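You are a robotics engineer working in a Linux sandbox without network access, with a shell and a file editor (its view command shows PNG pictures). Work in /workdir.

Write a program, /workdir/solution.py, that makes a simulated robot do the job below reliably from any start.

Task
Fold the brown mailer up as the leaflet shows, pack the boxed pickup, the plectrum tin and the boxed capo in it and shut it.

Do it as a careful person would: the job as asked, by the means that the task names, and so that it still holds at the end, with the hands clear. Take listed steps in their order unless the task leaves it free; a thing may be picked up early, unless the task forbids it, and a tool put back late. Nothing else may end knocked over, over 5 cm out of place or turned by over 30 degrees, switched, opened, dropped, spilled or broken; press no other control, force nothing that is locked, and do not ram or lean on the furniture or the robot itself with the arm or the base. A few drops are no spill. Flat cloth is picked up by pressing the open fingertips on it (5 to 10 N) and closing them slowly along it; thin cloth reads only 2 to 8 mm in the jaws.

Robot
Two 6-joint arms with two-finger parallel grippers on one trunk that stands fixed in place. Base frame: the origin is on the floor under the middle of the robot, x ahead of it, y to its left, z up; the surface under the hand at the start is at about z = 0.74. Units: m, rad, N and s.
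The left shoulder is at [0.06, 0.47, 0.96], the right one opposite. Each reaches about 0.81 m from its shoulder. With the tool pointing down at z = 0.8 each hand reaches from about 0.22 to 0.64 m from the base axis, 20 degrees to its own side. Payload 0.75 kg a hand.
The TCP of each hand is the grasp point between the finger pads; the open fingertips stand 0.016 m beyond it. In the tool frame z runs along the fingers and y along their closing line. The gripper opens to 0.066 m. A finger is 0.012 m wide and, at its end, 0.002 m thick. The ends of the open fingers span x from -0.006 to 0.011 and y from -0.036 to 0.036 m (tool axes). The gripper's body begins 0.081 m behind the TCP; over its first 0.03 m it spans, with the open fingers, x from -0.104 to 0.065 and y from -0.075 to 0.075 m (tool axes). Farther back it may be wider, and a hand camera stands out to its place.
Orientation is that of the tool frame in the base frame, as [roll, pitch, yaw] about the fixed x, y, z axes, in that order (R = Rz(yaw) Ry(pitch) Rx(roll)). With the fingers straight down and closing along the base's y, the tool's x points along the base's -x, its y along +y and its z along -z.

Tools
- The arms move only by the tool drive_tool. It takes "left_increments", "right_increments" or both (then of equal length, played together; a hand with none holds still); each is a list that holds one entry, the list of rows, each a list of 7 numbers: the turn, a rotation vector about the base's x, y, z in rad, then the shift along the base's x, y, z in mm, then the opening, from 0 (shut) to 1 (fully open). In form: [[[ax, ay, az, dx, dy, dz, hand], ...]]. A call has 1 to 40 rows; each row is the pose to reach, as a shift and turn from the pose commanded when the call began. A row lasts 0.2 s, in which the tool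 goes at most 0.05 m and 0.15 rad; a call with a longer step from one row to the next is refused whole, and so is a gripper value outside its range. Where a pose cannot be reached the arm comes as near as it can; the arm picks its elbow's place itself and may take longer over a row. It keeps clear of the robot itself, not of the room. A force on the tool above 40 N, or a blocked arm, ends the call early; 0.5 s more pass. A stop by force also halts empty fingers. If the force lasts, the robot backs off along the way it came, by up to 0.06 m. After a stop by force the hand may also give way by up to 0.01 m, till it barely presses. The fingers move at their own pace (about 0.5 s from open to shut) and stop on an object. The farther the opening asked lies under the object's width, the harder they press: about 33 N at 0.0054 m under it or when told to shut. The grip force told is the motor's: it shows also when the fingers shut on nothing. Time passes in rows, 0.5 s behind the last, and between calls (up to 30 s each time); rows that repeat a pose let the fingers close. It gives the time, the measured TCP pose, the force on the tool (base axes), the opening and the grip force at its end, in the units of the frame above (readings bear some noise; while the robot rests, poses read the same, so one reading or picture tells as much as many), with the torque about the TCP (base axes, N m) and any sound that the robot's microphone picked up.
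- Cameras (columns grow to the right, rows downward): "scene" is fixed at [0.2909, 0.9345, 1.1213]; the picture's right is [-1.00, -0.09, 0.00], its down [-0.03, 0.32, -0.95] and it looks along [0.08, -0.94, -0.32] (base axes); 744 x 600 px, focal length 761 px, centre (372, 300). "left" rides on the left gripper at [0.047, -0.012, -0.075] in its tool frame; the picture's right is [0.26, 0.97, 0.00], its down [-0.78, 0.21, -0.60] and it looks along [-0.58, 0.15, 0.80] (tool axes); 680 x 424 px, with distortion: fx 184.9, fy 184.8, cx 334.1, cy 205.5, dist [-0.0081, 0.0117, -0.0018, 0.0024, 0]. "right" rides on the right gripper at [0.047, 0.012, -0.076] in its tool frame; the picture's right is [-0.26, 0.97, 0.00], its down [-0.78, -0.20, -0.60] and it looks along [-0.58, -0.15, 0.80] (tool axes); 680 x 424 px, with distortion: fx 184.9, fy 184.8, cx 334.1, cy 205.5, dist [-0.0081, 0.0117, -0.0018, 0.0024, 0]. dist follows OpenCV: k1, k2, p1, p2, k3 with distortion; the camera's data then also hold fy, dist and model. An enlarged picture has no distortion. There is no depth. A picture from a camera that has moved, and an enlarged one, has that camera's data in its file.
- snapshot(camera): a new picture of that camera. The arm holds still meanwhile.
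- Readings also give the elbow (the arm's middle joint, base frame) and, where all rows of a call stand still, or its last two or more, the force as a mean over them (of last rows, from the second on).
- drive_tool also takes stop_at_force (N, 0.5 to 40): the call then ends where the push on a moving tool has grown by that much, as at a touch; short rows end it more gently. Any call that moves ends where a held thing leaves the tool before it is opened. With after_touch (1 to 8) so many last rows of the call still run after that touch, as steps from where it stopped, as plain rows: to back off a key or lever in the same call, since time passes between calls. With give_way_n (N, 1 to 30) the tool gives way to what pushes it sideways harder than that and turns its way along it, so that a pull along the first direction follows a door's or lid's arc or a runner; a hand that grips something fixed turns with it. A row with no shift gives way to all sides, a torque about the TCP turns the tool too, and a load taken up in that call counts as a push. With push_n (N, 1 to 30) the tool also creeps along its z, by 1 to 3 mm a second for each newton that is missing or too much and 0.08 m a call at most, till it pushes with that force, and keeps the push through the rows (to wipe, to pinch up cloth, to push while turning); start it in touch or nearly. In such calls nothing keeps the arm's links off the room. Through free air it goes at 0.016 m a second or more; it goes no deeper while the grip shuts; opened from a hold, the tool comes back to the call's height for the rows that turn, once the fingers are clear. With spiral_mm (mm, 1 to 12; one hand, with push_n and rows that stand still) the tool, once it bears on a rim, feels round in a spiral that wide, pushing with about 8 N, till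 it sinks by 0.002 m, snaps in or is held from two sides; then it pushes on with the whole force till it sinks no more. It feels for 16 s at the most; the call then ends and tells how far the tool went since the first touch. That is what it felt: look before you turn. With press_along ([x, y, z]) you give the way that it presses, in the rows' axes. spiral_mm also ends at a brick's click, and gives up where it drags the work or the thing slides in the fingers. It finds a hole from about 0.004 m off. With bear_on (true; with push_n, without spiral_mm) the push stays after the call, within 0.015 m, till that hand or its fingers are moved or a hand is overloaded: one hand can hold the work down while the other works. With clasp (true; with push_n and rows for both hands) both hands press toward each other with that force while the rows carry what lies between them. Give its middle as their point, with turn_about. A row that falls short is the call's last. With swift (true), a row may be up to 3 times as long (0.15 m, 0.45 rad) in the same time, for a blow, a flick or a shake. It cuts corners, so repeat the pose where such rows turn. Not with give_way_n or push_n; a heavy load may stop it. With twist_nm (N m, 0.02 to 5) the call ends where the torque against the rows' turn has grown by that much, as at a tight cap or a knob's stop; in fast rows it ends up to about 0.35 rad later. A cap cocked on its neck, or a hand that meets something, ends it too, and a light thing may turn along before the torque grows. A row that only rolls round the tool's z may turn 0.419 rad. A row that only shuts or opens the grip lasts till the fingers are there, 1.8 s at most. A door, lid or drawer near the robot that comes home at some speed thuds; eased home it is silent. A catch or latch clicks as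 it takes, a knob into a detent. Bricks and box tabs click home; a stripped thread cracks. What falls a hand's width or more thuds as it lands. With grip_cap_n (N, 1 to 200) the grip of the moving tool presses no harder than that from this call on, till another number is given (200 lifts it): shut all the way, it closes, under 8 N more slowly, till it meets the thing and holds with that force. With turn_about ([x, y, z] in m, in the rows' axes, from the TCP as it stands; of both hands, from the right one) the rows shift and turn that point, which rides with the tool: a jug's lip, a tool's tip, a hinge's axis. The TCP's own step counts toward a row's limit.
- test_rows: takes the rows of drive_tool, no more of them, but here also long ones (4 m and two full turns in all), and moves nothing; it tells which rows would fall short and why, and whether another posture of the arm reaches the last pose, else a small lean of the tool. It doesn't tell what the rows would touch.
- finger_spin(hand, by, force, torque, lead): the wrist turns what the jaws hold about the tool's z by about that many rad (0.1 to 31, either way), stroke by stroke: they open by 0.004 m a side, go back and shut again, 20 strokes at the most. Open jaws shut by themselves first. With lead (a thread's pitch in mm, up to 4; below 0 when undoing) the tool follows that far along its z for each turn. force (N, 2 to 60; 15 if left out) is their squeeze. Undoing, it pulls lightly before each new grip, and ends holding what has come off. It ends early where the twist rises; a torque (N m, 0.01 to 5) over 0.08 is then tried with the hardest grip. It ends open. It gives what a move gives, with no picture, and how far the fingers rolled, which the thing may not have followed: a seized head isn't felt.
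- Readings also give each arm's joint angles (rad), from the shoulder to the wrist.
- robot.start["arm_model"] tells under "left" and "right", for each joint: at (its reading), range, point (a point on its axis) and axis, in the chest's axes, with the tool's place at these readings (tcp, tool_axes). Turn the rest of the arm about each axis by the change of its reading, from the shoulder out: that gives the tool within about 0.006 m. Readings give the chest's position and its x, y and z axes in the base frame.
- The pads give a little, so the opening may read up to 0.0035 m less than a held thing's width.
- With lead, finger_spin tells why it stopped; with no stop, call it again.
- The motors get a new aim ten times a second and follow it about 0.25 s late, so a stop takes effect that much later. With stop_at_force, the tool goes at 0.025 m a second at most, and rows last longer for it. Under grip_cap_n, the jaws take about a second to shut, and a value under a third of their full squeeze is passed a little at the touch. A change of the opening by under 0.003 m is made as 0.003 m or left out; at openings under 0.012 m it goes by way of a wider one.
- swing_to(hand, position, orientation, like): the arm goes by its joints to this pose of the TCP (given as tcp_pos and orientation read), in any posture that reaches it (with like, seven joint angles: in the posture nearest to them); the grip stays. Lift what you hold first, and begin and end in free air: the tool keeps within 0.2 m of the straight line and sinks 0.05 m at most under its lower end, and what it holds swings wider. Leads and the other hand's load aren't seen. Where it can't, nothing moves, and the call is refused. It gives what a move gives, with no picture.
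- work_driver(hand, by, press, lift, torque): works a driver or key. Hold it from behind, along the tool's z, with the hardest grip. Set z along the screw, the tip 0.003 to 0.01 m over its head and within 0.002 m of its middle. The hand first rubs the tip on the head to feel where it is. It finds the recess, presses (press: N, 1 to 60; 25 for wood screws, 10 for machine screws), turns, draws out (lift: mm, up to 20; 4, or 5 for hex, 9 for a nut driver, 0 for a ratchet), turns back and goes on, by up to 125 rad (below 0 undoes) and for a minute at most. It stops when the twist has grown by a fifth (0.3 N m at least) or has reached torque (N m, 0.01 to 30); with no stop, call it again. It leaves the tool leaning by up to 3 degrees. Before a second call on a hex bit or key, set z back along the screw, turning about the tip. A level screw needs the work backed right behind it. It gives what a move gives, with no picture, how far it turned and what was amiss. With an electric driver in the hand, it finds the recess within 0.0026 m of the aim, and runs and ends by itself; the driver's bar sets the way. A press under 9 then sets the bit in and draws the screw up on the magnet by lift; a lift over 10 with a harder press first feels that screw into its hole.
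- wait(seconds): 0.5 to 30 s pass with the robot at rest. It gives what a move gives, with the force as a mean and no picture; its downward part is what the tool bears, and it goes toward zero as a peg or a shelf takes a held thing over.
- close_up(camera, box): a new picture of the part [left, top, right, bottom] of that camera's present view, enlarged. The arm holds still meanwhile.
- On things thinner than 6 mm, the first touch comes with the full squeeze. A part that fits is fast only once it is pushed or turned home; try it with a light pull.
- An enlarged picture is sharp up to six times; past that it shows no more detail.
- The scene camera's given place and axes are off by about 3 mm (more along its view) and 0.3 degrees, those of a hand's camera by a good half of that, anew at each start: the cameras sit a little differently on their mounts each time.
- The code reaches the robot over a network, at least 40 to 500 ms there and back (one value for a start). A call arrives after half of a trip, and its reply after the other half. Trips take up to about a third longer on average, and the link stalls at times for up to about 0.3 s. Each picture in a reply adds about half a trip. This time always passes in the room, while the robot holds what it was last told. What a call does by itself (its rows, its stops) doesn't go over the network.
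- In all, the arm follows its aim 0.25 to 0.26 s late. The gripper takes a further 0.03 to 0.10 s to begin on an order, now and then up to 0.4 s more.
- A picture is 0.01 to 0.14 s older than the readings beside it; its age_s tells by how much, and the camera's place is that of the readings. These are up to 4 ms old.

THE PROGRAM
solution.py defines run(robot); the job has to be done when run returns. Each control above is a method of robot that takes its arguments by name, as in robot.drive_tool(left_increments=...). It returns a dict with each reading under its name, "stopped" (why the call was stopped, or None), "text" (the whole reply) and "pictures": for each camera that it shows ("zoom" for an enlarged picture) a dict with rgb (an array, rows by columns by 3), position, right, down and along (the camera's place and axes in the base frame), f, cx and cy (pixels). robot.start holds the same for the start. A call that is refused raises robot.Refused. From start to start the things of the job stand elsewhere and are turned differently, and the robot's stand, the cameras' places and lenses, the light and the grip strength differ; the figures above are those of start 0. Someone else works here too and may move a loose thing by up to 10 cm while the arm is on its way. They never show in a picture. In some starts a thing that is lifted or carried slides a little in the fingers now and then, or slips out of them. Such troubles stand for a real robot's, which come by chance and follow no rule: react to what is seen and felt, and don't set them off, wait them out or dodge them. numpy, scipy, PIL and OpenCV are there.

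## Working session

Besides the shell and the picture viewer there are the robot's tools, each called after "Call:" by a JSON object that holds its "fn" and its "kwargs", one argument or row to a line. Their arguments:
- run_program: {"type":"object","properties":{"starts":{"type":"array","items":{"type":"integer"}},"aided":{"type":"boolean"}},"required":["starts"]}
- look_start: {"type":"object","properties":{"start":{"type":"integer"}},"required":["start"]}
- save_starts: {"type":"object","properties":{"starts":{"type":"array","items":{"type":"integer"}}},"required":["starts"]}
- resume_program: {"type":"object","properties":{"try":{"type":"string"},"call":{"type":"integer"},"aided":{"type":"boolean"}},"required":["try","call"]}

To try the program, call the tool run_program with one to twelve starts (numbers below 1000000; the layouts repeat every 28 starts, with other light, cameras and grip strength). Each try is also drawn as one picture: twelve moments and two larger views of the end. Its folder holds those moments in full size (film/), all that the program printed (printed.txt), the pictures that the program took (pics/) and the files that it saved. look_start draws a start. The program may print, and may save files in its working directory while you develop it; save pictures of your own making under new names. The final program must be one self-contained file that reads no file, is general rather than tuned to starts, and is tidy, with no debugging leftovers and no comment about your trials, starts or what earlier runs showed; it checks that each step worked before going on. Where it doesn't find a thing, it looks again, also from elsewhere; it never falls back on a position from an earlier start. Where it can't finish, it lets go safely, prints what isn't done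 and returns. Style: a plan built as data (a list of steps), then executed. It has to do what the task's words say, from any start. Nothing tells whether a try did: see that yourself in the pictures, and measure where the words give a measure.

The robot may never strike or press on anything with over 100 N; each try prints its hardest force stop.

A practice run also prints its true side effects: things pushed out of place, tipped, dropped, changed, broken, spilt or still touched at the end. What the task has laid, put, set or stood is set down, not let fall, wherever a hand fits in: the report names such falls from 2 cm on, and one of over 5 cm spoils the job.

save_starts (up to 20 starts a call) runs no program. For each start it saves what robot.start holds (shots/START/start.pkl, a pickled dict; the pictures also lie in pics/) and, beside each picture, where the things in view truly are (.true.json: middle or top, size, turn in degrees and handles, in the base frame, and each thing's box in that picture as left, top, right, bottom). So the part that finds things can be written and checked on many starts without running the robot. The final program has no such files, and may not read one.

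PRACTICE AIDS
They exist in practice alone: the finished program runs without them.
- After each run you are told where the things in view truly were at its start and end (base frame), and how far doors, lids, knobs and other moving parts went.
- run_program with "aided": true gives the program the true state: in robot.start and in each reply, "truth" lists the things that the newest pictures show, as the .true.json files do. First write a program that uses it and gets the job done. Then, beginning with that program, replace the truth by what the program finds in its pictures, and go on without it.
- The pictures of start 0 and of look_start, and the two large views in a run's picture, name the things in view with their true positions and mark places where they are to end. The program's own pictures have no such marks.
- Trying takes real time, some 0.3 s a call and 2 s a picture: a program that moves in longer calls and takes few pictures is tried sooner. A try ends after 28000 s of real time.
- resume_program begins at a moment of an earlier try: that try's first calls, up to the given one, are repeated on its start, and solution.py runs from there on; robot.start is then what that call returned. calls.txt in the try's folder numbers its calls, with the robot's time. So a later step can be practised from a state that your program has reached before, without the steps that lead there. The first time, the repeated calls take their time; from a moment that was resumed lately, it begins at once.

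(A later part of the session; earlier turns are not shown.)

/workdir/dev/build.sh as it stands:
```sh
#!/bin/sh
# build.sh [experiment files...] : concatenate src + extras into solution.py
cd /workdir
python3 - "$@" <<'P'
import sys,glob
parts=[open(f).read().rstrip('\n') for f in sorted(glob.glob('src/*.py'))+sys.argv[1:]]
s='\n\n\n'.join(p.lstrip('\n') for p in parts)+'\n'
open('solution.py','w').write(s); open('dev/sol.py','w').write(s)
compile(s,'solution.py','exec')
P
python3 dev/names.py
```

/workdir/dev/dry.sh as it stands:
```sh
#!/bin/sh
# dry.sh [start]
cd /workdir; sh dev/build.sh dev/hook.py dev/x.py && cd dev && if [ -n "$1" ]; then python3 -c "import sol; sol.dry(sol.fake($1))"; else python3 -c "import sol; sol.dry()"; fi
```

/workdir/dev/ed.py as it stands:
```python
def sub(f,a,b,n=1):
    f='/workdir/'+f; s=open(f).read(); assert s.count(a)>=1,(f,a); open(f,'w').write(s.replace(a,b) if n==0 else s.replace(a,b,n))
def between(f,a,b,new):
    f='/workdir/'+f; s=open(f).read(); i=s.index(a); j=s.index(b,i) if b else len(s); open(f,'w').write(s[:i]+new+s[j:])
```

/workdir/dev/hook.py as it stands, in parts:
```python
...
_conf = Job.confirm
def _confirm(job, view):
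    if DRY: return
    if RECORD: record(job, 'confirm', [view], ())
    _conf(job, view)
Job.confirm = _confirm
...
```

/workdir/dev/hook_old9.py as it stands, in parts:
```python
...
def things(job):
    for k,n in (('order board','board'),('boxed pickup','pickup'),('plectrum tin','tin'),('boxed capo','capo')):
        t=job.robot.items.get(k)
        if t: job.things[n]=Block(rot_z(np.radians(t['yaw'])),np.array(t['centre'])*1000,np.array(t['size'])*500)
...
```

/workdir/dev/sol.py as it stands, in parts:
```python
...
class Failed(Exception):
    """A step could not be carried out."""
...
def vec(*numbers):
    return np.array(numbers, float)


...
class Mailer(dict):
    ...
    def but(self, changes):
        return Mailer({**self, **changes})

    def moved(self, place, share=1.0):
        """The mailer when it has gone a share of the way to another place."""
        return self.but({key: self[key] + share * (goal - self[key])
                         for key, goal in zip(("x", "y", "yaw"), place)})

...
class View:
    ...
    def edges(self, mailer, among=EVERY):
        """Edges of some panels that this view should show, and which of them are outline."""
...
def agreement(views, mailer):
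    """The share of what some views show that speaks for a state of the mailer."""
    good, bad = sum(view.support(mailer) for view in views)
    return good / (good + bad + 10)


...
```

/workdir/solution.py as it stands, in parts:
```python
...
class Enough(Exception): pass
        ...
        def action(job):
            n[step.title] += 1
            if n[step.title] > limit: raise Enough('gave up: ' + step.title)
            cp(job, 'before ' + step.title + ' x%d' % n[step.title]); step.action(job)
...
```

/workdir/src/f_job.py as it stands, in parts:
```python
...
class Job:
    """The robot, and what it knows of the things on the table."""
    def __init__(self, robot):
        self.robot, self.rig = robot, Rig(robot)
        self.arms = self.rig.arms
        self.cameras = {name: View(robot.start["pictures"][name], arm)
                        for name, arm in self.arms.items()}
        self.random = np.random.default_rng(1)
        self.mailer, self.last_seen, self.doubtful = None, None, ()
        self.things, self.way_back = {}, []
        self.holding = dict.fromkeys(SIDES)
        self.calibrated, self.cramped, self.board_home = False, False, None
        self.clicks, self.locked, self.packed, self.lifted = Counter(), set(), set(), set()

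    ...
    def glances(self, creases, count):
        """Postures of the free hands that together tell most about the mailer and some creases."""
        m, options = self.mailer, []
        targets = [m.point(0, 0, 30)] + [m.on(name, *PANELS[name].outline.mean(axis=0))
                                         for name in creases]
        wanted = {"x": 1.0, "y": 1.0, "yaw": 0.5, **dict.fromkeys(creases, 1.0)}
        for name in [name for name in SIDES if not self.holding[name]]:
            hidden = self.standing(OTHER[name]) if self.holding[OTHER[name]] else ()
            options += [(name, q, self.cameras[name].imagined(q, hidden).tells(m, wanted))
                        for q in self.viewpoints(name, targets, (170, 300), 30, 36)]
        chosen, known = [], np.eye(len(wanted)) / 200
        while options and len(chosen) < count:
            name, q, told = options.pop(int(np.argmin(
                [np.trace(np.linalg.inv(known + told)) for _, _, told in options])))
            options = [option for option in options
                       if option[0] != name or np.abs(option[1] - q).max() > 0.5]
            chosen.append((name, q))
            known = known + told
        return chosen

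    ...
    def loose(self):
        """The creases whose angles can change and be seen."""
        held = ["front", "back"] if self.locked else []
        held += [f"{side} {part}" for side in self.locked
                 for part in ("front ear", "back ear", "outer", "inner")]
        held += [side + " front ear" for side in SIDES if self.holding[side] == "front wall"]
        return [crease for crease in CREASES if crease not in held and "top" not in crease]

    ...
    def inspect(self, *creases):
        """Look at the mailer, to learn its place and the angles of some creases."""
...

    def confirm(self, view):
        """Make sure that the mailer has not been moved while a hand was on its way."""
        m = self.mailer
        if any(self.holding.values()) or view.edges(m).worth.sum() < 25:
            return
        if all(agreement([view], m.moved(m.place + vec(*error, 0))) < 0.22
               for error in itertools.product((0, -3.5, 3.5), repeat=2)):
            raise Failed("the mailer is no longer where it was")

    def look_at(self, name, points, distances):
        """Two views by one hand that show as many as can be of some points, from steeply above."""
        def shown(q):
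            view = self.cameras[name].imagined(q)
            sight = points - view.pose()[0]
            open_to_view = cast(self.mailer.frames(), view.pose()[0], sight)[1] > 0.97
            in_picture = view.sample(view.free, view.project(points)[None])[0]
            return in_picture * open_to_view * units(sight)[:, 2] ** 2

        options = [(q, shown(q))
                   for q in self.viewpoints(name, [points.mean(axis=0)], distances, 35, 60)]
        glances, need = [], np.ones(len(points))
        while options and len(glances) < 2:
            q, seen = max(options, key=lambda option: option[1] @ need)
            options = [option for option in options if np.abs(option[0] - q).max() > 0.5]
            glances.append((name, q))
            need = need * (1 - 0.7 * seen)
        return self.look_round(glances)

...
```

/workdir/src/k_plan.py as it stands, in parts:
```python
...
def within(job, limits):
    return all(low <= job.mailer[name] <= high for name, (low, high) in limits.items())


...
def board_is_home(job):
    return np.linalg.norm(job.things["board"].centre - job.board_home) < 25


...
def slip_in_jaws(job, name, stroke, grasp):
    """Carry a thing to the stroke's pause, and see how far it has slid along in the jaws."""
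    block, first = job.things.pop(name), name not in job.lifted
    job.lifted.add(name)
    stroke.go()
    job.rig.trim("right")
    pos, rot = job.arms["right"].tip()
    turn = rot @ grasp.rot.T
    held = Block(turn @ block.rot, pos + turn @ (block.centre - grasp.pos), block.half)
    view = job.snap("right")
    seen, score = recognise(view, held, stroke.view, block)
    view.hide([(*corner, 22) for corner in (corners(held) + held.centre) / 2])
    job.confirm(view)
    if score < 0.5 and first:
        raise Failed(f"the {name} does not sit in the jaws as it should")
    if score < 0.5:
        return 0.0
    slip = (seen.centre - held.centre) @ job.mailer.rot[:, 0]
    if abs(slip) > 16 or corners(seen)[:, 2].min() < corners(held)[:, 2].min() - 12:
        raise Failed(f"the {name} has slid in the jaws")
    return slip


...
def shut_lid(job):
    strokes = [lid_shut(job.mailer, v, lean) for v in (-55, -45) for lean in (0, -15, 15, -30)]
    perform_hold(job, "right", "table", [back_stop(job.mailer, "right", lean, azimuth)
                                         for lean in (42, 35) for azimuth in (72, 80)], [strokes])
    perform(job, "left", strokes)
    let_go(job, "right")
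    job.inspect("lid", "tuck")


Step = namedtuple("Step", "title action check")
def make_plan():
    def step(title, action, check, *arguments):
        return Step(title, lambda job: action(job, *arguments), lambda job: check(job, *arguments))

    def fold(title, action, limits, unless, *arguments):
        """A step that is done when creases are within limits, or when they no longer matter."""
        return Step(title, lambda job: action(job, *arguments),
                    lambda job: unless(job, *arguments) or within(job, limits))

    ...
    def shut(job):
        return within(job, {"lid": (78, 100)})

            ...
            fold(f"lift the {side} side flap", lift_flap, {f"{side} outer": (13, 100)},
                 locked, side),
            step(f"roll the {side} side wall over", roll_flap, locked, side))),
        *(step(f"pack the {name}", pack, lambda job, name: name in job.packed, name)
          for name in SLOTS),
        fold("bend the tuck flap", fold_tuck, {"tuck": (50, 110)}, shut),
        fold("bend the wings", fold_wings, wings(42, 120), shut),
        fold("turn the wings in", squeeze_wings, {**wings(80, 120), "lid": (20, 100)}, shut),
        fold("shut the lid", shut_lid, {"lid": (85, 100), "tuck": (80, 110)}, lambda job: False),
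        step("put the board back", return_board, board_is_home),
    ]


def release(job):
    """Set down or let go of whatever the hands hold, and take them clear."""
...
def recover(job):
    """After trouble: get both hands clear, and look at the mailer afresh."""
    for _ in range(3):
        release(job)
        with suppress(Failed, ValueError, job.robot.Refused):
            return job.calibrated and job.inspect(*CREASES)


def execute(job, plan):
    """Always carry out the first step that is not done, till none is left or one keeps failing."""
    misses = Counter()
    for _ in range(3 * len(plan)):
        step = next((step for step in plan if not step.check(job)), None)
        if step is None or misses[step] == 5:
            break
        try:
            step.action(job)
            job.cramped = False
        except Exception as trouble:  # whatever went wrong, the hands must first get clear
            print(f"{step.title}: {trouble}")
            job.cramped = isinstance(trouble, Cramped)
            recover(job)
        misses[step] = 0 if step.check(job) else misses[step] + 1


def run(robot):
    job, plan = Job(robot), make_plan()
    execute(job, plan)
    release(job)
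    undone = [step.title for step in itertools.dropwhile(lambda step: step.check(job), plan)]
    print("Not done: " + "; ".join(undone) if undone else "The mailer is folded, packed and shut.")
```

View /workdir/dev/m.png

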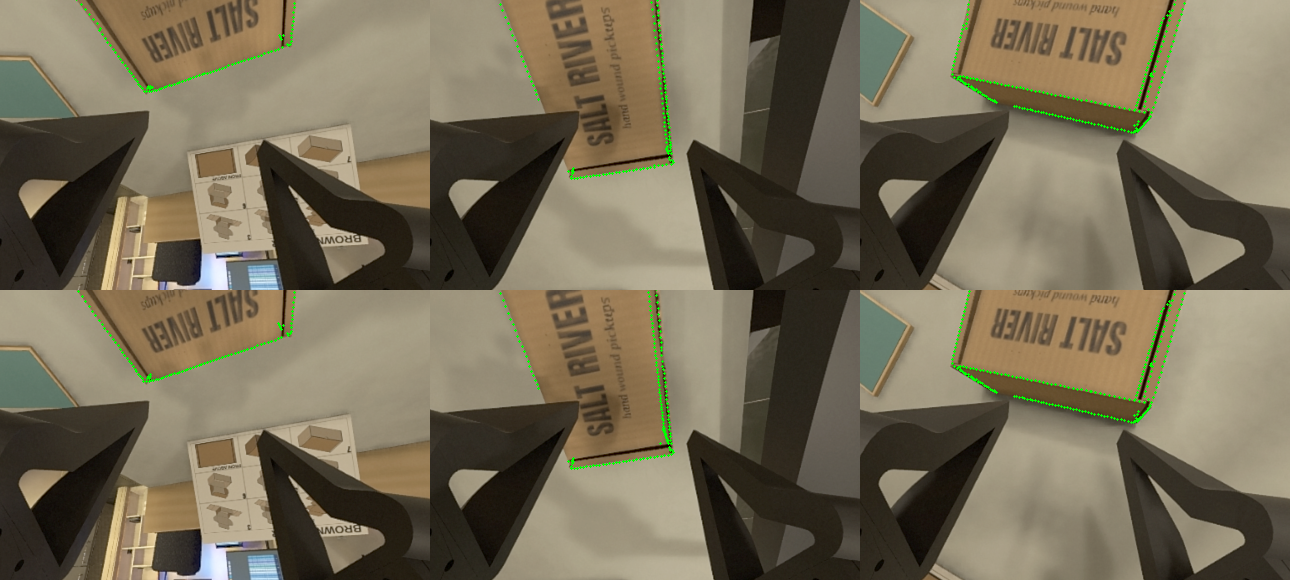

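```bash
cd /workdir; cat > /tmp/e4.py <<'E'
import sys; sys.path.insert(0,'/workdir/dev')
from ed import *
J='src/f_job.py'; K='src/k_plan.py'
between(J,'''    def confirm(self, view):''','''
    def look_at''','''    def confirm(self, view, least=25):
        """Make sure that the mailer has not been moved while a hand was on its way.

        A view needs a least number of edges for that. A place is doubted only once, since the
        thorough look that follows settles it.
        """
        m = self.mailer
        if (any(self.holding.values()) or view.edges(m).worth.sum() < least
                or any(np.abs(np.subtract(m.place, place)).max() < 8 for place in self.doubted)):
            return
        if all(agreement([view], m.moved(m.place + vec(*error, 0))) < 0.22
               for error in itertools.product((0, -3.5, 3.5), repeat=2)):
            self.doubted.append(m.place)
            raise Failed("the mailer is no longer where it was")
''')
sub(J,"self.things, self.way_back = {}, []","self.things, self.way_back, self.doubted = {}, [], []")
sub(J,"self.calibrated, self.cramped, self.board_home = False, False, None","self.calibrated, self.cramped, self.closed, self.board_home = False, False, False, None")
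sub(J,'''        held = ["front", "back"] if self.locked else []
''','''        if self.closed:
            return []
        held = ["front", "back"] if self.locked else []
''')
sub(J,'''        """Postures of the free hands that together tell most about the mailer and some creases."""
        m, options = self.mailer, []
''','''        """Postures of the free hands that together tell most about the mailer and some creases.

        A shut lid shows no edge of its own, so they are chosen for one that stands ajar.
        """
        m, options = self.mailer.but({"lid": min(self.mailer["lid"], 80)}), []
''')
sub(K,"    job.confirm(view)\n","    job.confirm(view, least=60)\n")
sub(K,'''    job.inspect("lid", "tuck")
''','''    job.inspect("lid", "tuck")
    job.closed = within(job, {"lid": (85, 100), "tuck": (80, 110)})
''')
sub(K,'''        fold("shut the lid", shut_lid, {"lid": (85, 100), "tuck": (80, 110)}, lambda job: False),
''','''        step("shut the lid", shut_lid, lambda job: job.closed),
''')
sub(K,'''    return np.linalg.norm(job.things["board"].centre - job.board_home) < 25
''','''    return (job.board_home is None
            or np.linalg.norm(job.things["board"].centre - job.board_home) < 25)
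''')
sub(K,"misses[step] == 5","misses[step] == 6")
between(K,'''def run(robot):''',None,'''def run(robot):
    job, plan = Job(robot), make_plan()
    execute(job, plan)
    undone = list(itertools.dropwhile(lambda step: step.check(job), plan[:-1]))
    if undone and job.packed:
        execute(job, plan[-1:])
    release(job)
    undone += [step for step in plan[-1:] if not step.check(job)]
    print("Not done: " + "; ".join(step.title for step in undone) if undone
          else "The mailer is folded, packed and shut.")
''')
sub('dev/hook.py','''def _confirm(job, view):''','''def _confirm(job, view, **k):''')
sub('dev/hook.py','''    _conf(job, view)''','''    _conf(job, view, **k)''')
E
python3 /tmp/e4.py; sh dev/dry.sh 2 | tail -3; grep -n "def make_plan" -A75 src/k_plan.py | tail -50
```

```text
== end t=2024
* DONE {} x=307 y=152 yaw=11
cpu 48 s, robot 2024 s
495-        *(fold(f"fold the front wall up and its {side} ear in", fold_front_ear,
496-               {f"{side} front ear": (66, 120)}, locked, side) for side in SIDES),
497-        *(entry for side in ("right", "left") for entry in (
498-            fold(f"lift the {side} side flap", lift_flap, {f"{side} outer": (13, 100)},
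499-                 locked, side),
500-            step(f"roll the {side} side wall over", roll_flap, locked, side))),
501-        *(step(f"pack the {name}", pack, lambda job, name: name in job.packed, name)
502-          for name in SLOTS),
503-        fold("bend the tuck flap", fold_tuck, {"tuck": (50, 110)}, shut),
504-        fold("bend the wings", fold_wings, wings(42, 120), shut),
505-        fold("turn the wings in", squeeze_wings, {**wings(80, 120), "lid": (20, 100)}, shut),
506-        step("shut the lid", shut_lid, lambda job: job.closed),
507-        step("put the board back", return_board, board_is_home),
508-    ]
509-
510-
511-def release(job):
512-    """Set down or let go of whatever the hands hold, and take them clear."""
513-    with suppress(Failed, job.robot.Refused):
514-        if job.rig.laden:
515-            put_back(job)
516-    job.rig.unload()
517-    job.doubtful = job.loose()
518-    for name in sorted(SIDES, key=lambda name: bool(job.holding[name])):
519-        if np.abs(job.arms[name].goal - PARKED).max() > 0.01:
520-            job.holding[name] = job.holding[name] or "something"
521-        with suppress(Failed, job.robot.Refused):
522-            let_go(job, name)
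523-        with suppress(job.robot.Refused):
524-            job.rig.swing(name, PARKED)
525-
526-
527-def recover(job):
528-    """After trouble: get both hands clear, and look at the mailer afresh."""
529-    for _ in range(3):
530-        release(job)
531-        with suppress(Failed, ValueError, job.robot.Refused):
532-            return job.calibrated and job.inspect(*CREASES)
533-
534-
535-def execute(job, plan):
536-    """Always carry out the first step that is not done, till none is left or one keeps failing."""
537-    misses = Counter()
538-    for _ in range(3 * len(plan)):
539-        step = next((step for step in plan if not step.check(job)), None)
540-        if step is None or misses[step] == 6:
541-            break
542-        try:
543-            step.action(job)
544-            job.cramped = False
```

```bash
cd /workdir; cat > /tmp/e5.py <<'E'
import sys; sys.path.insert(0,'/workdir/dev')
from ed import *
K='src/k_plan.py'
between(K,'''def execute(job, plan):''',None,'''def execute(job, plan):
    """Always carry out the first step that is not done; if one keeps failing, tell what is left."""
    misses = Counter()
    for attempt in itertools.count():
        left = list(itertools.dropwhile(lambda step: step.check(job), plan))
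        if not left or misses[left[0]] == 6 or attempt == len(plan) + 40:
            return [step.title for step in left]
        step = left[0]
        try:
            step.action(job)
            job.cramped = False
        except Exception as trouble:  # whatever went wrong, the hands must first get clear
            print(f"{step.title}: {trouble}")
            job.cramped = isinstance(trouble, Cramped)
            recover(job)
        misses[step] = 0 if step.check(job) else misses[step] + 1


def run(robot):
    job = Job(robot)
    *work, tidying = make_plan()
    undone = execute(job, work) + execute(job, [tidying])
    release(job)
    print("Not done: " + "; ".join(undone) if undone else "The mailer is folded, packed and shut.")
''')
E
python3 /tmp/e5.py; sh dev/dry.sh 7 | tail -2; sh dev/build.sh; awk 'length>100' solution.py; python3 -m pyflakes solution.py 2>&1 | head; grep -n '#' solution.py | cut -c1-130; wc solution.py; cp solution.py dev/final_089.py
```

```text
* DONE {} x=335 y=184 yaw=11
cpu 50 s, robot 2107 s
python3.13: No module named pyflakes
32:# ------------------------------------------------------------------ geometry
96:# ------------------------------------------------------------------ the arms
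108:# A place for the point between the fingertips, with the opening, the force to press with,
109:# the speed (mm/s) on the way there and the seconds to stay.
134:        self.limits[1, 2] = 2.75  # bent further, the elbow brings the hand too near the robot
347:# ------------------------------------------------------------------ the mailer
448:# ------------------------------------------------------------------ seeing the mailer
450:# Corners of a solid that encloses one finger of the shut gripper (tool axes).
457:CARD_TINT = 0.065  # half as much redder than blue as card is, beside the table
460:# How far the mailer's place and the joints' zeros may be off, and the angles to try for a crease.
852:# ------------------------------------------------------------------ keeping clear
861:# Balls (x, y, z, radius; tool axes) that enclose the gripper's body and one finger when shut.
983:# ------------------------------------------------------------------ seeing the goods
1123:# ------------------------------------------------------------------ moving and looking
1395:# ------------------------------------------------------------------ strokes
1397:# One moment of a stroke: the hand's way point, the mailer as it should then be, and whether
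1398:# the stroke pauses there for something else to happen.
1402:SLACK = 6  # by so much the balls around an arm may overlap what they are kept from
1403:STIFF = 335  # nearer than this to its shoulder, an arm is too stiff to press gently
1612:# ------------------------------------------------------------------ strokes that hold and move
1678:# ------------------------------------------------------------------ strokes that fold the box
1680:RELAXING = 30.0  # seconds for which a crease is held, so that it springs back less
1841:# ------------------------------------------------------------------ strokes that pack and shut
1973:# ------------------------------------------------------------------ the steps of the job
1975:# Places (x, y, yaw) for the mailer at which both arms have room for a stage of the work.
1980:BOARD_LINE = -156  # the work needs the table to the left of this y
2518:        except Exception as trouble:  # whatever went wrong, the hands must first get clear
  2530  14639 118454 solution.py
```

Call:
{"fn": "run_program", "kwargs": {
  "starts": [100,101,102,103,104,105]
}}

```text
start 100: the program ran to its end; ended at 2286 s after 660 calls; force stops 0; side effects: none; picture: runs/089_start100/film.png
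truly, at the start (base frame, m): brown mailer middle [0.336, 0.137, 0.741], turned -52.0 degrees; boxed pickup middle [0.547, -0.245, 0.758], turned -87.0 degrees; brown mailer inside top [0.339, 0.139, 0.743], turned -52.0 degrees; plectrum tin middle [0.465, -0.245, 0.756], turned -96.0 degrees; boxed capo middle [0.387, -0.245, 0.756], turned -85.0 degrees; brown mailer right outer wall middle [0.418, 0.031, 0.741], turned to 0.0 degrees (shut 90.0, open 0.0); brown mailer front wall middle [0.26, 0.078, 0.741], turned to 0.0 degrees (shut 90.0, open 0.0); brown mailer right front ear middle [0.336, -0.019, 0.741], turned to -0.0 degrees (shut 90.0, open 0.0); brown mailer right wall top middle [0.442, 0.0, 0.741], turned to 0.0 degrees (shut 90.0, open 0.0); brown mailer back wall middle [0.413, 0.196, 0.741], turned to -0.0 degrees (shut 90.0, open 0.0); brown mailer right back ear middle [0.487, 0.099, 0.741], turned to 0.0 degrees (shut 90.0, open 0.0); brown mailer right inner wall middle [0.465, -0.03, 0.741], turned to 0.0 degrees (shut 90.0, open 0.0); order board middle [0.469, -0.245, 0.744], turned -90.0 degrees; brown mailer left front ear middle [0.186, 0.175, 0.741], turned to -0.0 degrees (shut 90.0, open 0.0); brown mailer left outer wall middle [0.254, 0.243, 0.741], turned to 0.0 degrees (shut 90.0, open 0.0); brown mailer left back ear middle [0.337, 0.292, 0.741], turned to 0.0 degrees (shut 90.0, open 0.0)
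truly, at the end (base frame, m): brown mailer middle [0.367, 0.092, 0.741], turned -89.0 degrees
truly, parts that move: brown mailer right outer wall turns from 90 (shut) to 0 (open) degrees: 0 at the start, -0.1 to 90.3 on the way, 89.7 at the end; brown mailer front wall turns from 90 (shut) to 0 (open) degrees: 0 at the start, 0 to 90.5 on the way, 89.3 at the end; brown mailer right front ear turns from 90 (shut) to 0 (open) degrees: -0 at the start, -0 to 142.7 on the way, 89.6 at the end; brown mailer right wall top turns from 90 (shut) to 0 (open) degrees: 0 at the start, 0 to 82.5 on the way, 82.5 at the end; brown mailer back wall turns from 90 (shut) to 0 (open) degrees: -0 at the start, -0 to 161.3 on the way, 91 at the end; brown mailer right back ear turns from 90 (shut) to 0 (open) degrees: 0 at the start, -75.1 to 138.5 on the way, 89.6 at the end; brown mailer right inner wall turns from 90 (shut) to 0 (open) degrees: 0 at the start, 0 to 99.8 on the way, 96.8 at the end; brown mailer left front ear turns from 90 (shut) to 0 (open) degrees: -0 at the start, -0 to 136.2 on the way, 89.5 at the end
shut the lid: the mailer is no longer where it was
The mailer is folded, packed and shut.

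start 101: the program ran to its end; ended at 1564 s after 481 calls; force stops 1, the hardest at 40 N; side effects: none; picture: runs/089_start101/film.png
truly, at the start (base frame, m): brown mailer middle [0.326, 0.037, 0.741], turned -72.0 degrees; boxed pickup middle [0.421, -0.27, 0.758], turned -51.0 degrees; brown mailer inside top [0.33, 0.038, 0.743], turned -72.0 degrees; plectrum tin middle [0.355, -0.317, 0.756], turned -60.0 degrees; boxed capo middle [0.291, -0.363, 0.756], turned -49.0 degrees; brown mailer front wall middle [0.234, 0.008, 0.741], turned to 0.0 degrees (shut 90.0, open 0.0); brown mailer right front ear middle [0.272, -0.109, 0.741], turned to -0.0 degrees (shut 90.0, open 0.0); brown mailer right outer wall middle [0.367, -0.091, 0.741], turned to 0.0 degrees (shut 90.0, open 0.0); brown mailer right wall top middle [0.378, -0.128, 0.741], turned to 0.0 degrees (shut 90.0, open 0.0); brown mailer back wall middle [0.419, 0.066, 0.741], turned to -0.0 degrees (shut 90.0, open 0.0); order board middle [0.358, -0.315, 0.744], turned -54.0 degrees; brown mailer left front ear middle [0.198, 0.125, 0.741], turned to -0.0 degrees (shut 90.0, open 0.0); brown mailer right back ear middle [0.454, -0.051, 0.741], turned to 0.0 degrees (shut 90.0, open 0.0); brown mailer left outer wall middle [0.286, 0.165, 0.741], turned to 0.0 degrees (shut 90.0, open 0.0); brown mailer right inner wall middle [0.39, -0.164, 0.741], turned to 0.0 degrees (shut 90.0, open 0.0); brown mailer left wall top middle [0.274, 0.202, 0.741], turned to 0.0 degrees (shut 90.0, open 0.0)
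truly, at the end (base frame, m): brown mailer middle [0.346, 0.009, 0.741], turned -90.0 degrees; boxed pickup middle [0.422, -0.268, 0.758], turned -53.0 degrees; plectrum tin middle [0.355, -0.317, 0.756], turned -60.0 degrees; boxed capo middle [0.291, -0.363, 0.756], turned -49.0 degrees
truly, parts that move: brown mailer front wall turns from 90 (shut) to 0 (open) degrees: 0 at the start, 0 to 90.6 on the way, 87.3 at the end; brown mailer right front ear turns from 90 (shut) to 0 (open) degrees: -0 at the start, -0 to 141.4 on the way, 89.5 at the end; brown mailer right outer wall turns from 90 (shut) to 0 (open) degrees: 0 at the start, -0.1 to 90.3 on the way, 89.7 at the end; brown mailer right wall top turns from 90 (shut) to 0 (open) degrees: 0 at the start, 0 to 81.1 on the way, 81 at the end; brown mailer back wall turns from 90 (shut) to 0 (open) degrees: -0 at the start, -0 to 154.4 on the way, 88.1 at the end; brown mailer left front ear turns from 90 (shut) to 0 (open) degrees: -0 at the start, -0 to 125.4 on the way, 74.4 at the end; brown mailer right back ear turns from 90 (shut) to 0 (open) degrees: 0 at the start, -52.7 to 135.6 on the way, 89.5 at the end; brown mailer left outer wall turns from 90 (shut) to 0 (open) degrees: 0 at the start, 0 to 11.8 on the way, 4.8 at the end
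fold the front wall up and its left ear in: stopped in row 11 (left hand): the force on the tool passed its limit at 40 N (the readings are from after the stop); the commanded pose is now the measured one
Not done: lift the left side flap; roll the left side wall over; pack the pickup; pack the tin; pack the capo; bend the tuck flap; bend the wings; turn the wings in; shut the lid

start 102: the program ran to its end; ended at 2525 s after 655 calls; force stops 0; side effects: none; picture: runs/089_start102/film.png
truly, at the start (base frame, m): brown mailer middle [0.312, 0.187, 0.741], turned -53.0 degrees; boxed pickup middle [0.334, -0.126, 0.758], turned 2.0 degrees; brown mailer inside top [0.315, 0.19, 0.743], turned -53.0 degrees; plectrum tin middle [0.332, -0.208, 0.756], turned -7.0 degrees; boxed capo middle [0.331, -0.286, 0.756], turned 4.0 degrees; order board middle [0.332, -0.204, 0.744], turned -1.0 degrees; brown mailer front wall middle [0.235, 0.129, 0.741], turned to 0.0 degrees (shut 90.0, open 0.0); brown mailer right front ear middle [0.311, 0.032, 0.741], turned to -0.0 degrees (shut 90.0, open 0.0); brown mailer right outer wall middle [0.394, 0.081, 0.741], turned to 0.0 degrees (shut 90.0, open 0.0); brown mailer right wall top middle [0.417, 0.05, 0.741], turned to 0.0 degrees (shut 90.0, open 0.0); brown mailer right inner wall middle [0.441, 0.02, 0.741], turned to 0.0 degrees (shut 90.0, open 0.0); brown mailer left front ear middle [0.162, 0.227, 0.741], turned to -0.0 degrees (shut 90.0, open 0.0); brown mailer back wall middle [0.389, 0.246, 0.741], turned to -0.0 degrees (shut 90.0, open 0.0); brown mailer right back ear middle [0.463, 0.148, 0.741], turned to 0.0 degrees (shut 90.0, open 0.0); brown mailer left outer wall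 middle [0.231, 0.294, 0.741], turned to 0.0 degrees (shut 90.0, open 0.0); brown mailer left wall top middle [0.207, 0.325, 0.741], turned to 0.0 degrees (shut 90.0, open 0.0)
truly, at the end (base frame, m): 
truly, parts that move: brown mailer front wall turns from 90 (shut) to 0 (open) degrees: 0 at the start, 0 to 89.6 on the way, 89.3 at the end; brown mailer right front ear turns from 90 (shut) to 0 (open) degrees: -0 at the start, -0 to 151.6 on the way, 89.6 at the end; brown mailer right outer wall turns from 90 (shut) to 0 (open) degrees: 0 at the start, -0.1 to 90.3 on the way, 89.7 at the end; brown mailer right wall top turns from 90 (shut) to 0 (open) degrees: 0 at the start, -0.4 to 81.3 on the way, 79.5 at the end; brown mailer right inner wall turns from 90 (shut) to 0 (open) degrees: 0 at the start, -0.3 to 101.4 on the way, 99.8 at the end; brown mailer left front ear turns from 90 (shut) to 0 (open) degrees: -0 at the start, -0 to 146.6 on the way, 89.5 at the end; brown mailer back wall turns from 90 (shut) to 0 (open) degrees: -0 at the start, -0 to 156.2 on the way, 91.1 at the end; brown mailer right back ear turns from 90 (shut) to 0 (open) degrees: 0 at the start, -58.9 to 132.8 on the way, 89.6 at the end
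shut the lid: no room for the right hand to hold the mailer
shut the lid: no room for the right hand to hold the mailer
The mailer is folded, packed and shut.

start 103: the program ran to its end; ended at 2605 s after 673 calls; force stops 0; side effects: none; picture: runs/089_start103/film.png
truly, at the start (base frame, m): brown mailer middle [0.404, 0.171, 0.741], turned -62.0 degrees; boxed pickup middle [0.506, -0.214, 0.758], turned -98.0 degrees; brown mailer inside top [0.408, 0.172, 0.743], turned -62.0 degrees; plectrum tin middle [0.426, -0.198, 0.756], turned -107.0 degrees; boxed capo middle [0.349, -0.184, 0.756], turned -96.0 degrees; order board middle [0.43, -0.199, 0.744], turned -101.0 degrees; brown mailer front wall middle [0.319, 0.125, 0.741], turned to 0.0 degrees (shut 90.0, open 0.0); brown mailer left front ear middle [0.263, 0.234, 0.741], turned to -0.0 degrees (shut 90.0, open 0.0); brown mailer right front ear middle [0.377, 0.018, 0.741], turned to -0.0 degrees (shut 90.0, open 0.0); brown mailer left outer wall middle [0.342, 0.289, 0.741], turned to 0.0 degrees (shut 90.0, open 0.0); brown mailer right outer wall middle [0.467, 0.052, 0.741], turned to 0.0 degrees (shut 90.0, open 0.0); brown mailer back wall middle [0.49, 0.216, 0.741], turned to -0.0 degrees (shut 90.0, open 0.0); brown mailer left wall top middle [0.324, 0.323, 0.741], turned to 0.0 degrees (shut 90.0, open 0.0); brown mailer right wall top middle [0.485, 0.018, 0.741], turned to 0.0 degrees (shut 90.0, open 0.0); brown mailer right inner wall middle [0.503, -0.016, 0.741], turned to 0.0 degrees (shut 90.0, open 0.0); brown mailer left back ear middle [0.432, 0.324, 0.741], turned to 0.0 degrees (shut 90.0, open 0.0)
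truly, at the end (base frame, m): brown mailer inside top [0.369, 0.094, 0.743], turned -89.0 degrees
truly, parts that move: brown mailer front wall turns from 90 (shut) to 0 (open) degrees: 0 at the start, 0 to 91 on the way, 89.3 at the end; brown mailer left front ear turns from 90 (shut) to 0 (open) degrees: -0 at the start, -0 to 135.3 on the way, 89.5 at the end; brown mailer right front ear turns from 90 (shut) to 0 (open) degrees: -0 at the start, -0 to 145 on the way, 89.6 at the end; brown mailer left outer wall turns from 90 (shut) to 0 (open) degrees: 0 at the start, 0 to 90.3 on the way, 89.6 at the end; brown mailer right outer wall turns from 90 (shut) to 0 (open) degrees: 0 at the start, 0 to 90.4 on the way, 89.8 at the end; brown mailer back wall turns from 90 (shut) to 0 (open) degrees: -0 at the start, -0 to 151.3 on the way, 91 at the end; brown mailer left wall top turns from 90 (shut) to 0 (open) degrees: 0 at the start, 0 to 89.5 on the way, 88 at the end; brown mailer right wall top turns from 90 (shut) to 0 (open) degrees: 0 at the start, -0.1 to 80.4 on the way, 75.4 at the end
The mailer is folded, packed and shut.

start 104: the program ran to its end; ended at 2351 s after 629 calls; force stops 0; side effects: none; picture: runs/089_start104/film.png
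truly, at the start (base frame, m): brown mailer middle [0.383, 0.263, 0.741], turned -67.0 degrees; boxed pickup middle [0.328, -0.097, 0.758], turned 61.0 degrees; brown mailer inside top [0.386, 0.264, 0.743], turned -67.0 degrees; plectrum tin middle [0.398, -0.14, 0.756], turned 52.0 degrees; boxed capo middle [0.465, -0.181, 0.756], turned 63.0 degrees; brown mailer right outer wall middle [0.436, 0.14, 0.741], turned to 0.0 degrees (shut 90.0, open 0.0); brown mailer back wall middle [0.472, 0.301, 0.741], turned to -0.0 degrees (shut 90.0, open 0.0); order board middle [0.395, -0.138, 0.744], turned 58.0 degrees; brown mailer right back ear middle [0.519, 0.188, 0.741], turned to 0.0 degrees (shut 90.0, open 0.0); brown mailer right wall top middle [0.451, 0.104, 0.741], turned to 0.0 degrees (shut 90.0, open 0.0); brown mailer front wall middle [0.294, 0.224, 0.741], turned to 0.0 degrees (shut 90.0, open 0.0); brown mailer right front ear middle [0.344, 0.112, 0.741], turned to -0.0 degrees (shut 90.0, open 0.0); brown mailer right inner wall middle [0.466, 0.069, 0.741], turned to 0.0 degrees (shut 90.0, open 0.0); brown mailer lid middle [0.559, 0.339, 0.741], turned to -0.0 degrees (shut 90.0, open 0.0); brown mailer right lid wing middle [0.605, 0.235, 0.741], turned to 0.0 degrees (shut 90.0, open 0.0); brown mailer left outer wall middle [0.33, 0.386, 0.741], turned to 0.0 degrees (shut 90.0, open 0.0)
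truly, at the end (base frame, m): 
truly, parts that move: brown mailer right outer wall turns from 90 (shut) to 0 (open) degrees: 0 at the start, -0.1 to 90.3 on the way, 89.7 at the end; brown mailer back wall turns from 90 (shut) to 0 (open) degrees: -0 at the start, -0 to 160.6 on the way, 91 at the end; brown mailer right back ear turns from 90 (shut) to 0 (open) degrees: 0 at the start, -72.9 to 135.9 on the way, 89.6 at the end; brown mailer right wall top turns from 90 (shut) to 0 (open) degrees: 0 at the start, -0.1 to 81.3 on the way, 81.3 at the end; brown mailer front wall turns from 90 (shut) to 0 (open) degrees: 0 at the start, 0 to 91.4 on the way, 89.3 at the end; brown mailer right front ear turns from 90 (shut) to 0 (open) degrees: -0 at the start, -0 to 151.9 on the way, 89.6 at the end; brown mailer right inner wall turns from 90 (shut) to 0 (open) degrees: 0 at the start, 0 to 110.5 on the way, 98 at the end; brown mailer lid turns from 90 (shut) to 0 (open) degrees: -0 at the start, -5.7 to 91.2 on the way, 91.2 at the end
The mailer is folded, packed and shut.

start 105: the program ran to its end; ended at 2479 s after 666 calls; force stops 1, the hardest at 40 N; side effects: none; picture: runs/089_start105/film.png
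truly, at the start (base frame, m): brown mailer middle [0.37, 0.291, 0.741], turned -105.0 degrees; boxed pickup middle [0.361, -0.217, 0.758], turned -166.0 degrees; brown mailer inside top [0.374, 0.29, 0.743], turned -105.0 degrees; plectrum tin middle [0.345, -0.136, 0.756], turned -175.0 degrees; boxed capo middle [0.33, -0.06, 0.756], turned -164.0 degrees; brown mailer back wall middle [0.464, 0.265, 0.741], turned to -0.0 degrees (shut 90.0, open 0.0); brown mailer left back ear middle [0.495, 0.383, 0.741], turned to 0.0 degrees (shut 90.0, open 0.0); brown mailer left lid wing middle [0.586, 0.349, 0.741], turned to 0.0 degrees (shut 90.0, open 0.0); brown mailer left outer wall middle [0.406, 0.42, 0.741], turned to 0.0 degrees (shut 90.0, open 0.0); brown mailer lid middle [0.556, 0.24, 0.741], turned to -0.0 degrees (shut 90.0, open 0.0); brown mailer left wall top middle [0.416, 0.457, 0.741], turned to 0.0 degrees (shut 90.0, open 0.0); order board middle [0.346, -0.14, 0.744], turned -169.0 degrees; brown mailer right inner wall middle [0.314, 0.087, 0.741], turned to 0.0 degrees (shut 90.0, open 0.0); brown mailer left inner wall middle [0.426, 0.494, 0.741], turned to 0.0 degrees (shut 90.0, open 0.0); brown mailer right back ear middle [0.43, 0.147, 0.741], turned to 0.0 degrees (shut 90.0, open 0.0); brown mailer right wall top middle [0.324, 0.124, 0.741], turned to 0.0 degrees (shut 90.0, open 0.0)
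truly, at the end (base frame, m): 
truly, parts that move: brown mailer back wall turns from 90 (shut) to 0 (open) degrees: -0 at the start, -0 to 154.5 on the way, 91.1 at the end; brown mailer left back ear turns from 90 (shut) to 0 (open) degrees: 0 at the start, -53.2 to 133.6 on the way, 89.6 at the end; brown mailer left lid wing turns from 90 (shut) to 0 (open) degrees: 0 at the start, -0.4 to 154.1 on the way, 97.7 at the end; brown mailer left outer wall turns from 90 (shut) to 0 (open) degrees: 0 at the start, 0 to 90.3 on the way, 89.6 at the end; brown mailer lid turns from 90 (shut) to 0 (open) degrees: -0 at the start, -6.7 to 91.1 on the way, 91.1 at the end; brown mailer left wall top turns from 90 (shut) to 0 (open) degrees: 0 at the start, 0 to 87.7 on the way, 86.7 at the end; brown mailer right inner wall turns from 90 (shut) to 0 (open) degrees: 0 at the start, 0 to 106.7 on the way, 98.1 at the end; brown mailer left inner wall turns from 90 (shut) to 0 (open) degrees: 0 at the start, 0 to 100.3 on the way, 92.7 at the end
fold the front wall up and its left ear in: stopped in row 11 (left hand): the force on the tool passed its limit at 40 N (the readings are from after the stop); the commanded pose is now the measured one
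pack the tin: stopped in row 6 (right hand): the held thing left the tool; the commanded pose is now the measured one
shut the lid: the mailer is no longer where it was
The mailer is folded, packed and shut.
```

```bash
cd /workdir; ls runs/089_start101 runs/089_start101/film; ls runs/089_start101/pics | tail -8; ls runs/089_start101/pics | wc -l; cat dev/mont.py
```

```text
runs/089_start101:
calls.txt
film
film.png
pics
printed.txt
solution.py

runs/089_start101/film:
00_0s.png
01_46s.png
02_96s.png
03_151s.png
04_235s.png
05_337s.png
06_536s.png
07_747s.png
08_977s.png
09_1145s.png
10_1348s.png
11_1564s.png
521_left.json
521_left.png
529_left.json
529_left.png
531_left.json
531_left.png
533_left.json
533_left.png
266
import cv2,sys,numpy as np,glob
# mont.py out cols width gain files...
out,cols,w,gain=sys.argv[1],int(sys.argv[2]),int(sys.argv[3]),float(sys.argv[4])
ims=[]
for f in sys.argv[5:]:
    im=cv2.imread(f); im=(255*(im/255.)**(1/gain)).astype(np.uint8)
    im=cv2.resize(im,(w,int(im.shape[0]*w/im.shape[1])),interpolation=cv2.INTER_AREA)
    cv2.putText(im,f.split('/')[-1][:-4],(4,16),0,.55,(0,255,255),2); ims.append(im)
H=max(i.shape[0] for i in ims); ims=[np.pad(i,((0,H-i.shape[0]),(0,0),(0,0))) for i in ims]
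while len(ims)%cols: ims.append(ims[0]*0)
cv2.imwrite(out,np.vstack([np.hstack(ims[i:i+cols]) for i in range(0,len(ims),cols)]))
```

View /workdir/runs/089_start101/film.png

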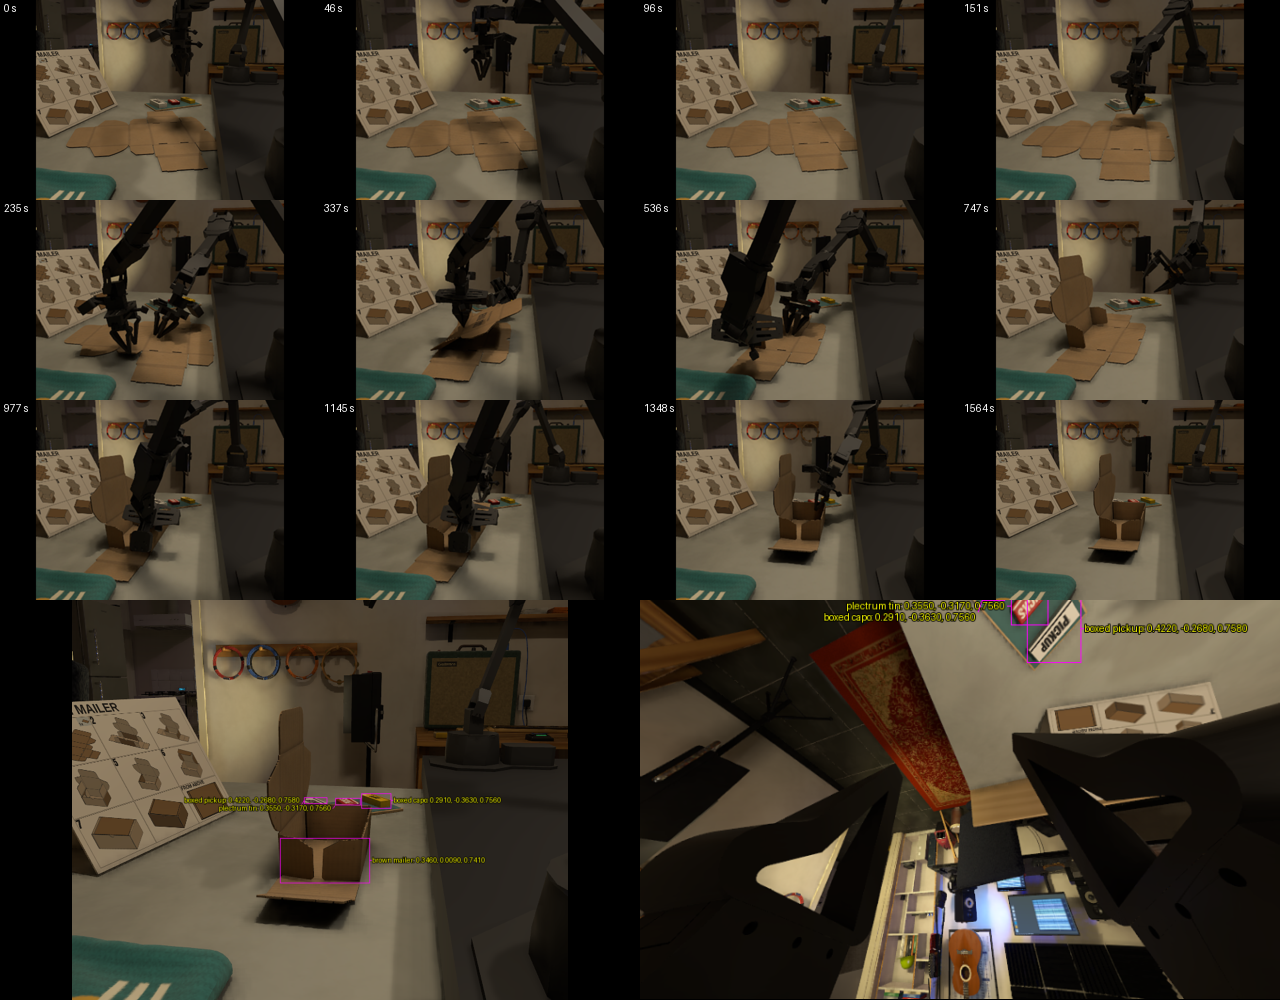

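```bash
cd /workdir; R=runs/089_start101; awk '$2>1150' $R/calls.txt | awk '{printf "%s:%d%s ", $1, $2, substr($4,1,2)}'; echo; ls $R/pics/*.png | tail -32 | xargs -n1 basename | tr '\n' ' '; cat $R/pics/521_left.json; python3 dev/mont.py dev/m.png 4 340 1.4 $(ls $R/pics/*.png | tail -28 | head -16)
```

```text
354:1157dr 355:1165dr 356:1167dr 357:1171dr 358:1174dr 359:1178dr 360:1182dr 361:1187dr 362:1195dr 363:1195sn 364:1200dr 365:1204dr 366:1204sn 367:1209dr 368:1209sn 369:1212dr 370:1219dr 371:1219sn 372:1226dr 373:1227dr 374:1229dr 375:1235dr 376:1235sn 377:1240dr 378:1240sn 379:1245dr 380:1245sn 381:1249dr 382:1254dr 383:1255dr 384:1255sn 385:1256dr 386:1261dr 387:1263dr 388:1267dr 389:1276dr 390:1277dr 391:1283dr 392:1283sn 393:1288dr 394:1288sn 395:1296dr 396:1296sn 397:1301dr 398:1306dr 399:1307dr 400:1307sn 401:1309dr 402:1314dr 403:1315dr 404:1320dr 405:1329dr 406:1330dr 407:1334dr 408:1334sn 409:1337dr 410:1337sn 411:1342dr 412:1342sn 413:1347dr 414:1353dr 415:1354dr 416:1354sn 417:1356dr 418:1360dr 419:1362dr 420:1367dr 421:1376dr 422:1376dr 423:1382dr 424:1382sn 425:1388dr 426:1388sn 427:1392dr 428:1393sn 429:1396dr 430:1402dr 431:1403dr 432:1403sn 433:1404dr 434:1409dr 435:1411dr 436:1416dr 437:1424dr 438:1425dr 439:1429dr 440:1429sn 441:1434dr 442:1434sn 443:1441dr 444:1441sn 445:1446dr 446:1451dr 447:1452dr 448:1452sn 449:1454dr 450:1458dr 451:1460dr 452:1465dr 453:1474dr 454:1474dr 455:1481dr 456:1481sn 457:1486dr 458:1486sn 459:1490dr 460:1491sn 461:1494dr 462:1500dr 463:1501dr 464:1501sn 465:1502dr 466:1507dr 467:1509dr 468:1513dr 469:1522dr 470:1523dr 471:1531dr 472:1531sn 473:1536dr 474:1536sn 475:1543dr 476:1543sn 477:1547dr 478:1554sw 479:1558dr 480:1562dr 481:1563sw 
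403_right.png 415_right.png 418_left.png 421_left.png 424_right.png 429_left.png 431_left.png 433_left.png 437_left.png 446_left.png 448_left.png 450_left.png 454_left.png 462_left.png 464_left.png 466_left.png 471_left.png 479_left.png 481_left.png 483_left.png 487_left.png 496_left.png 498_left.png 500_left.png 504_left.png 512_left.png 514_left.png 516_left.png 521_left.png 529_left.png 531_left.png 533_left.png {"position": [0.2868, 0.3291, 0.8546], "right": [-0.2807, 0.6887, -0.6686], "down": [0.7311, 0.6047, 0.3159], "along": [0.6219, -0.4001, -0.6732], "f": 184.9, "cx": 334.1, "cy": 205.5, "fy": 184.8, "dist": [-0.0081, 0.0117, -0.0018, 0.0024, 0], "model": "radial", "age_s": 0.046}
```

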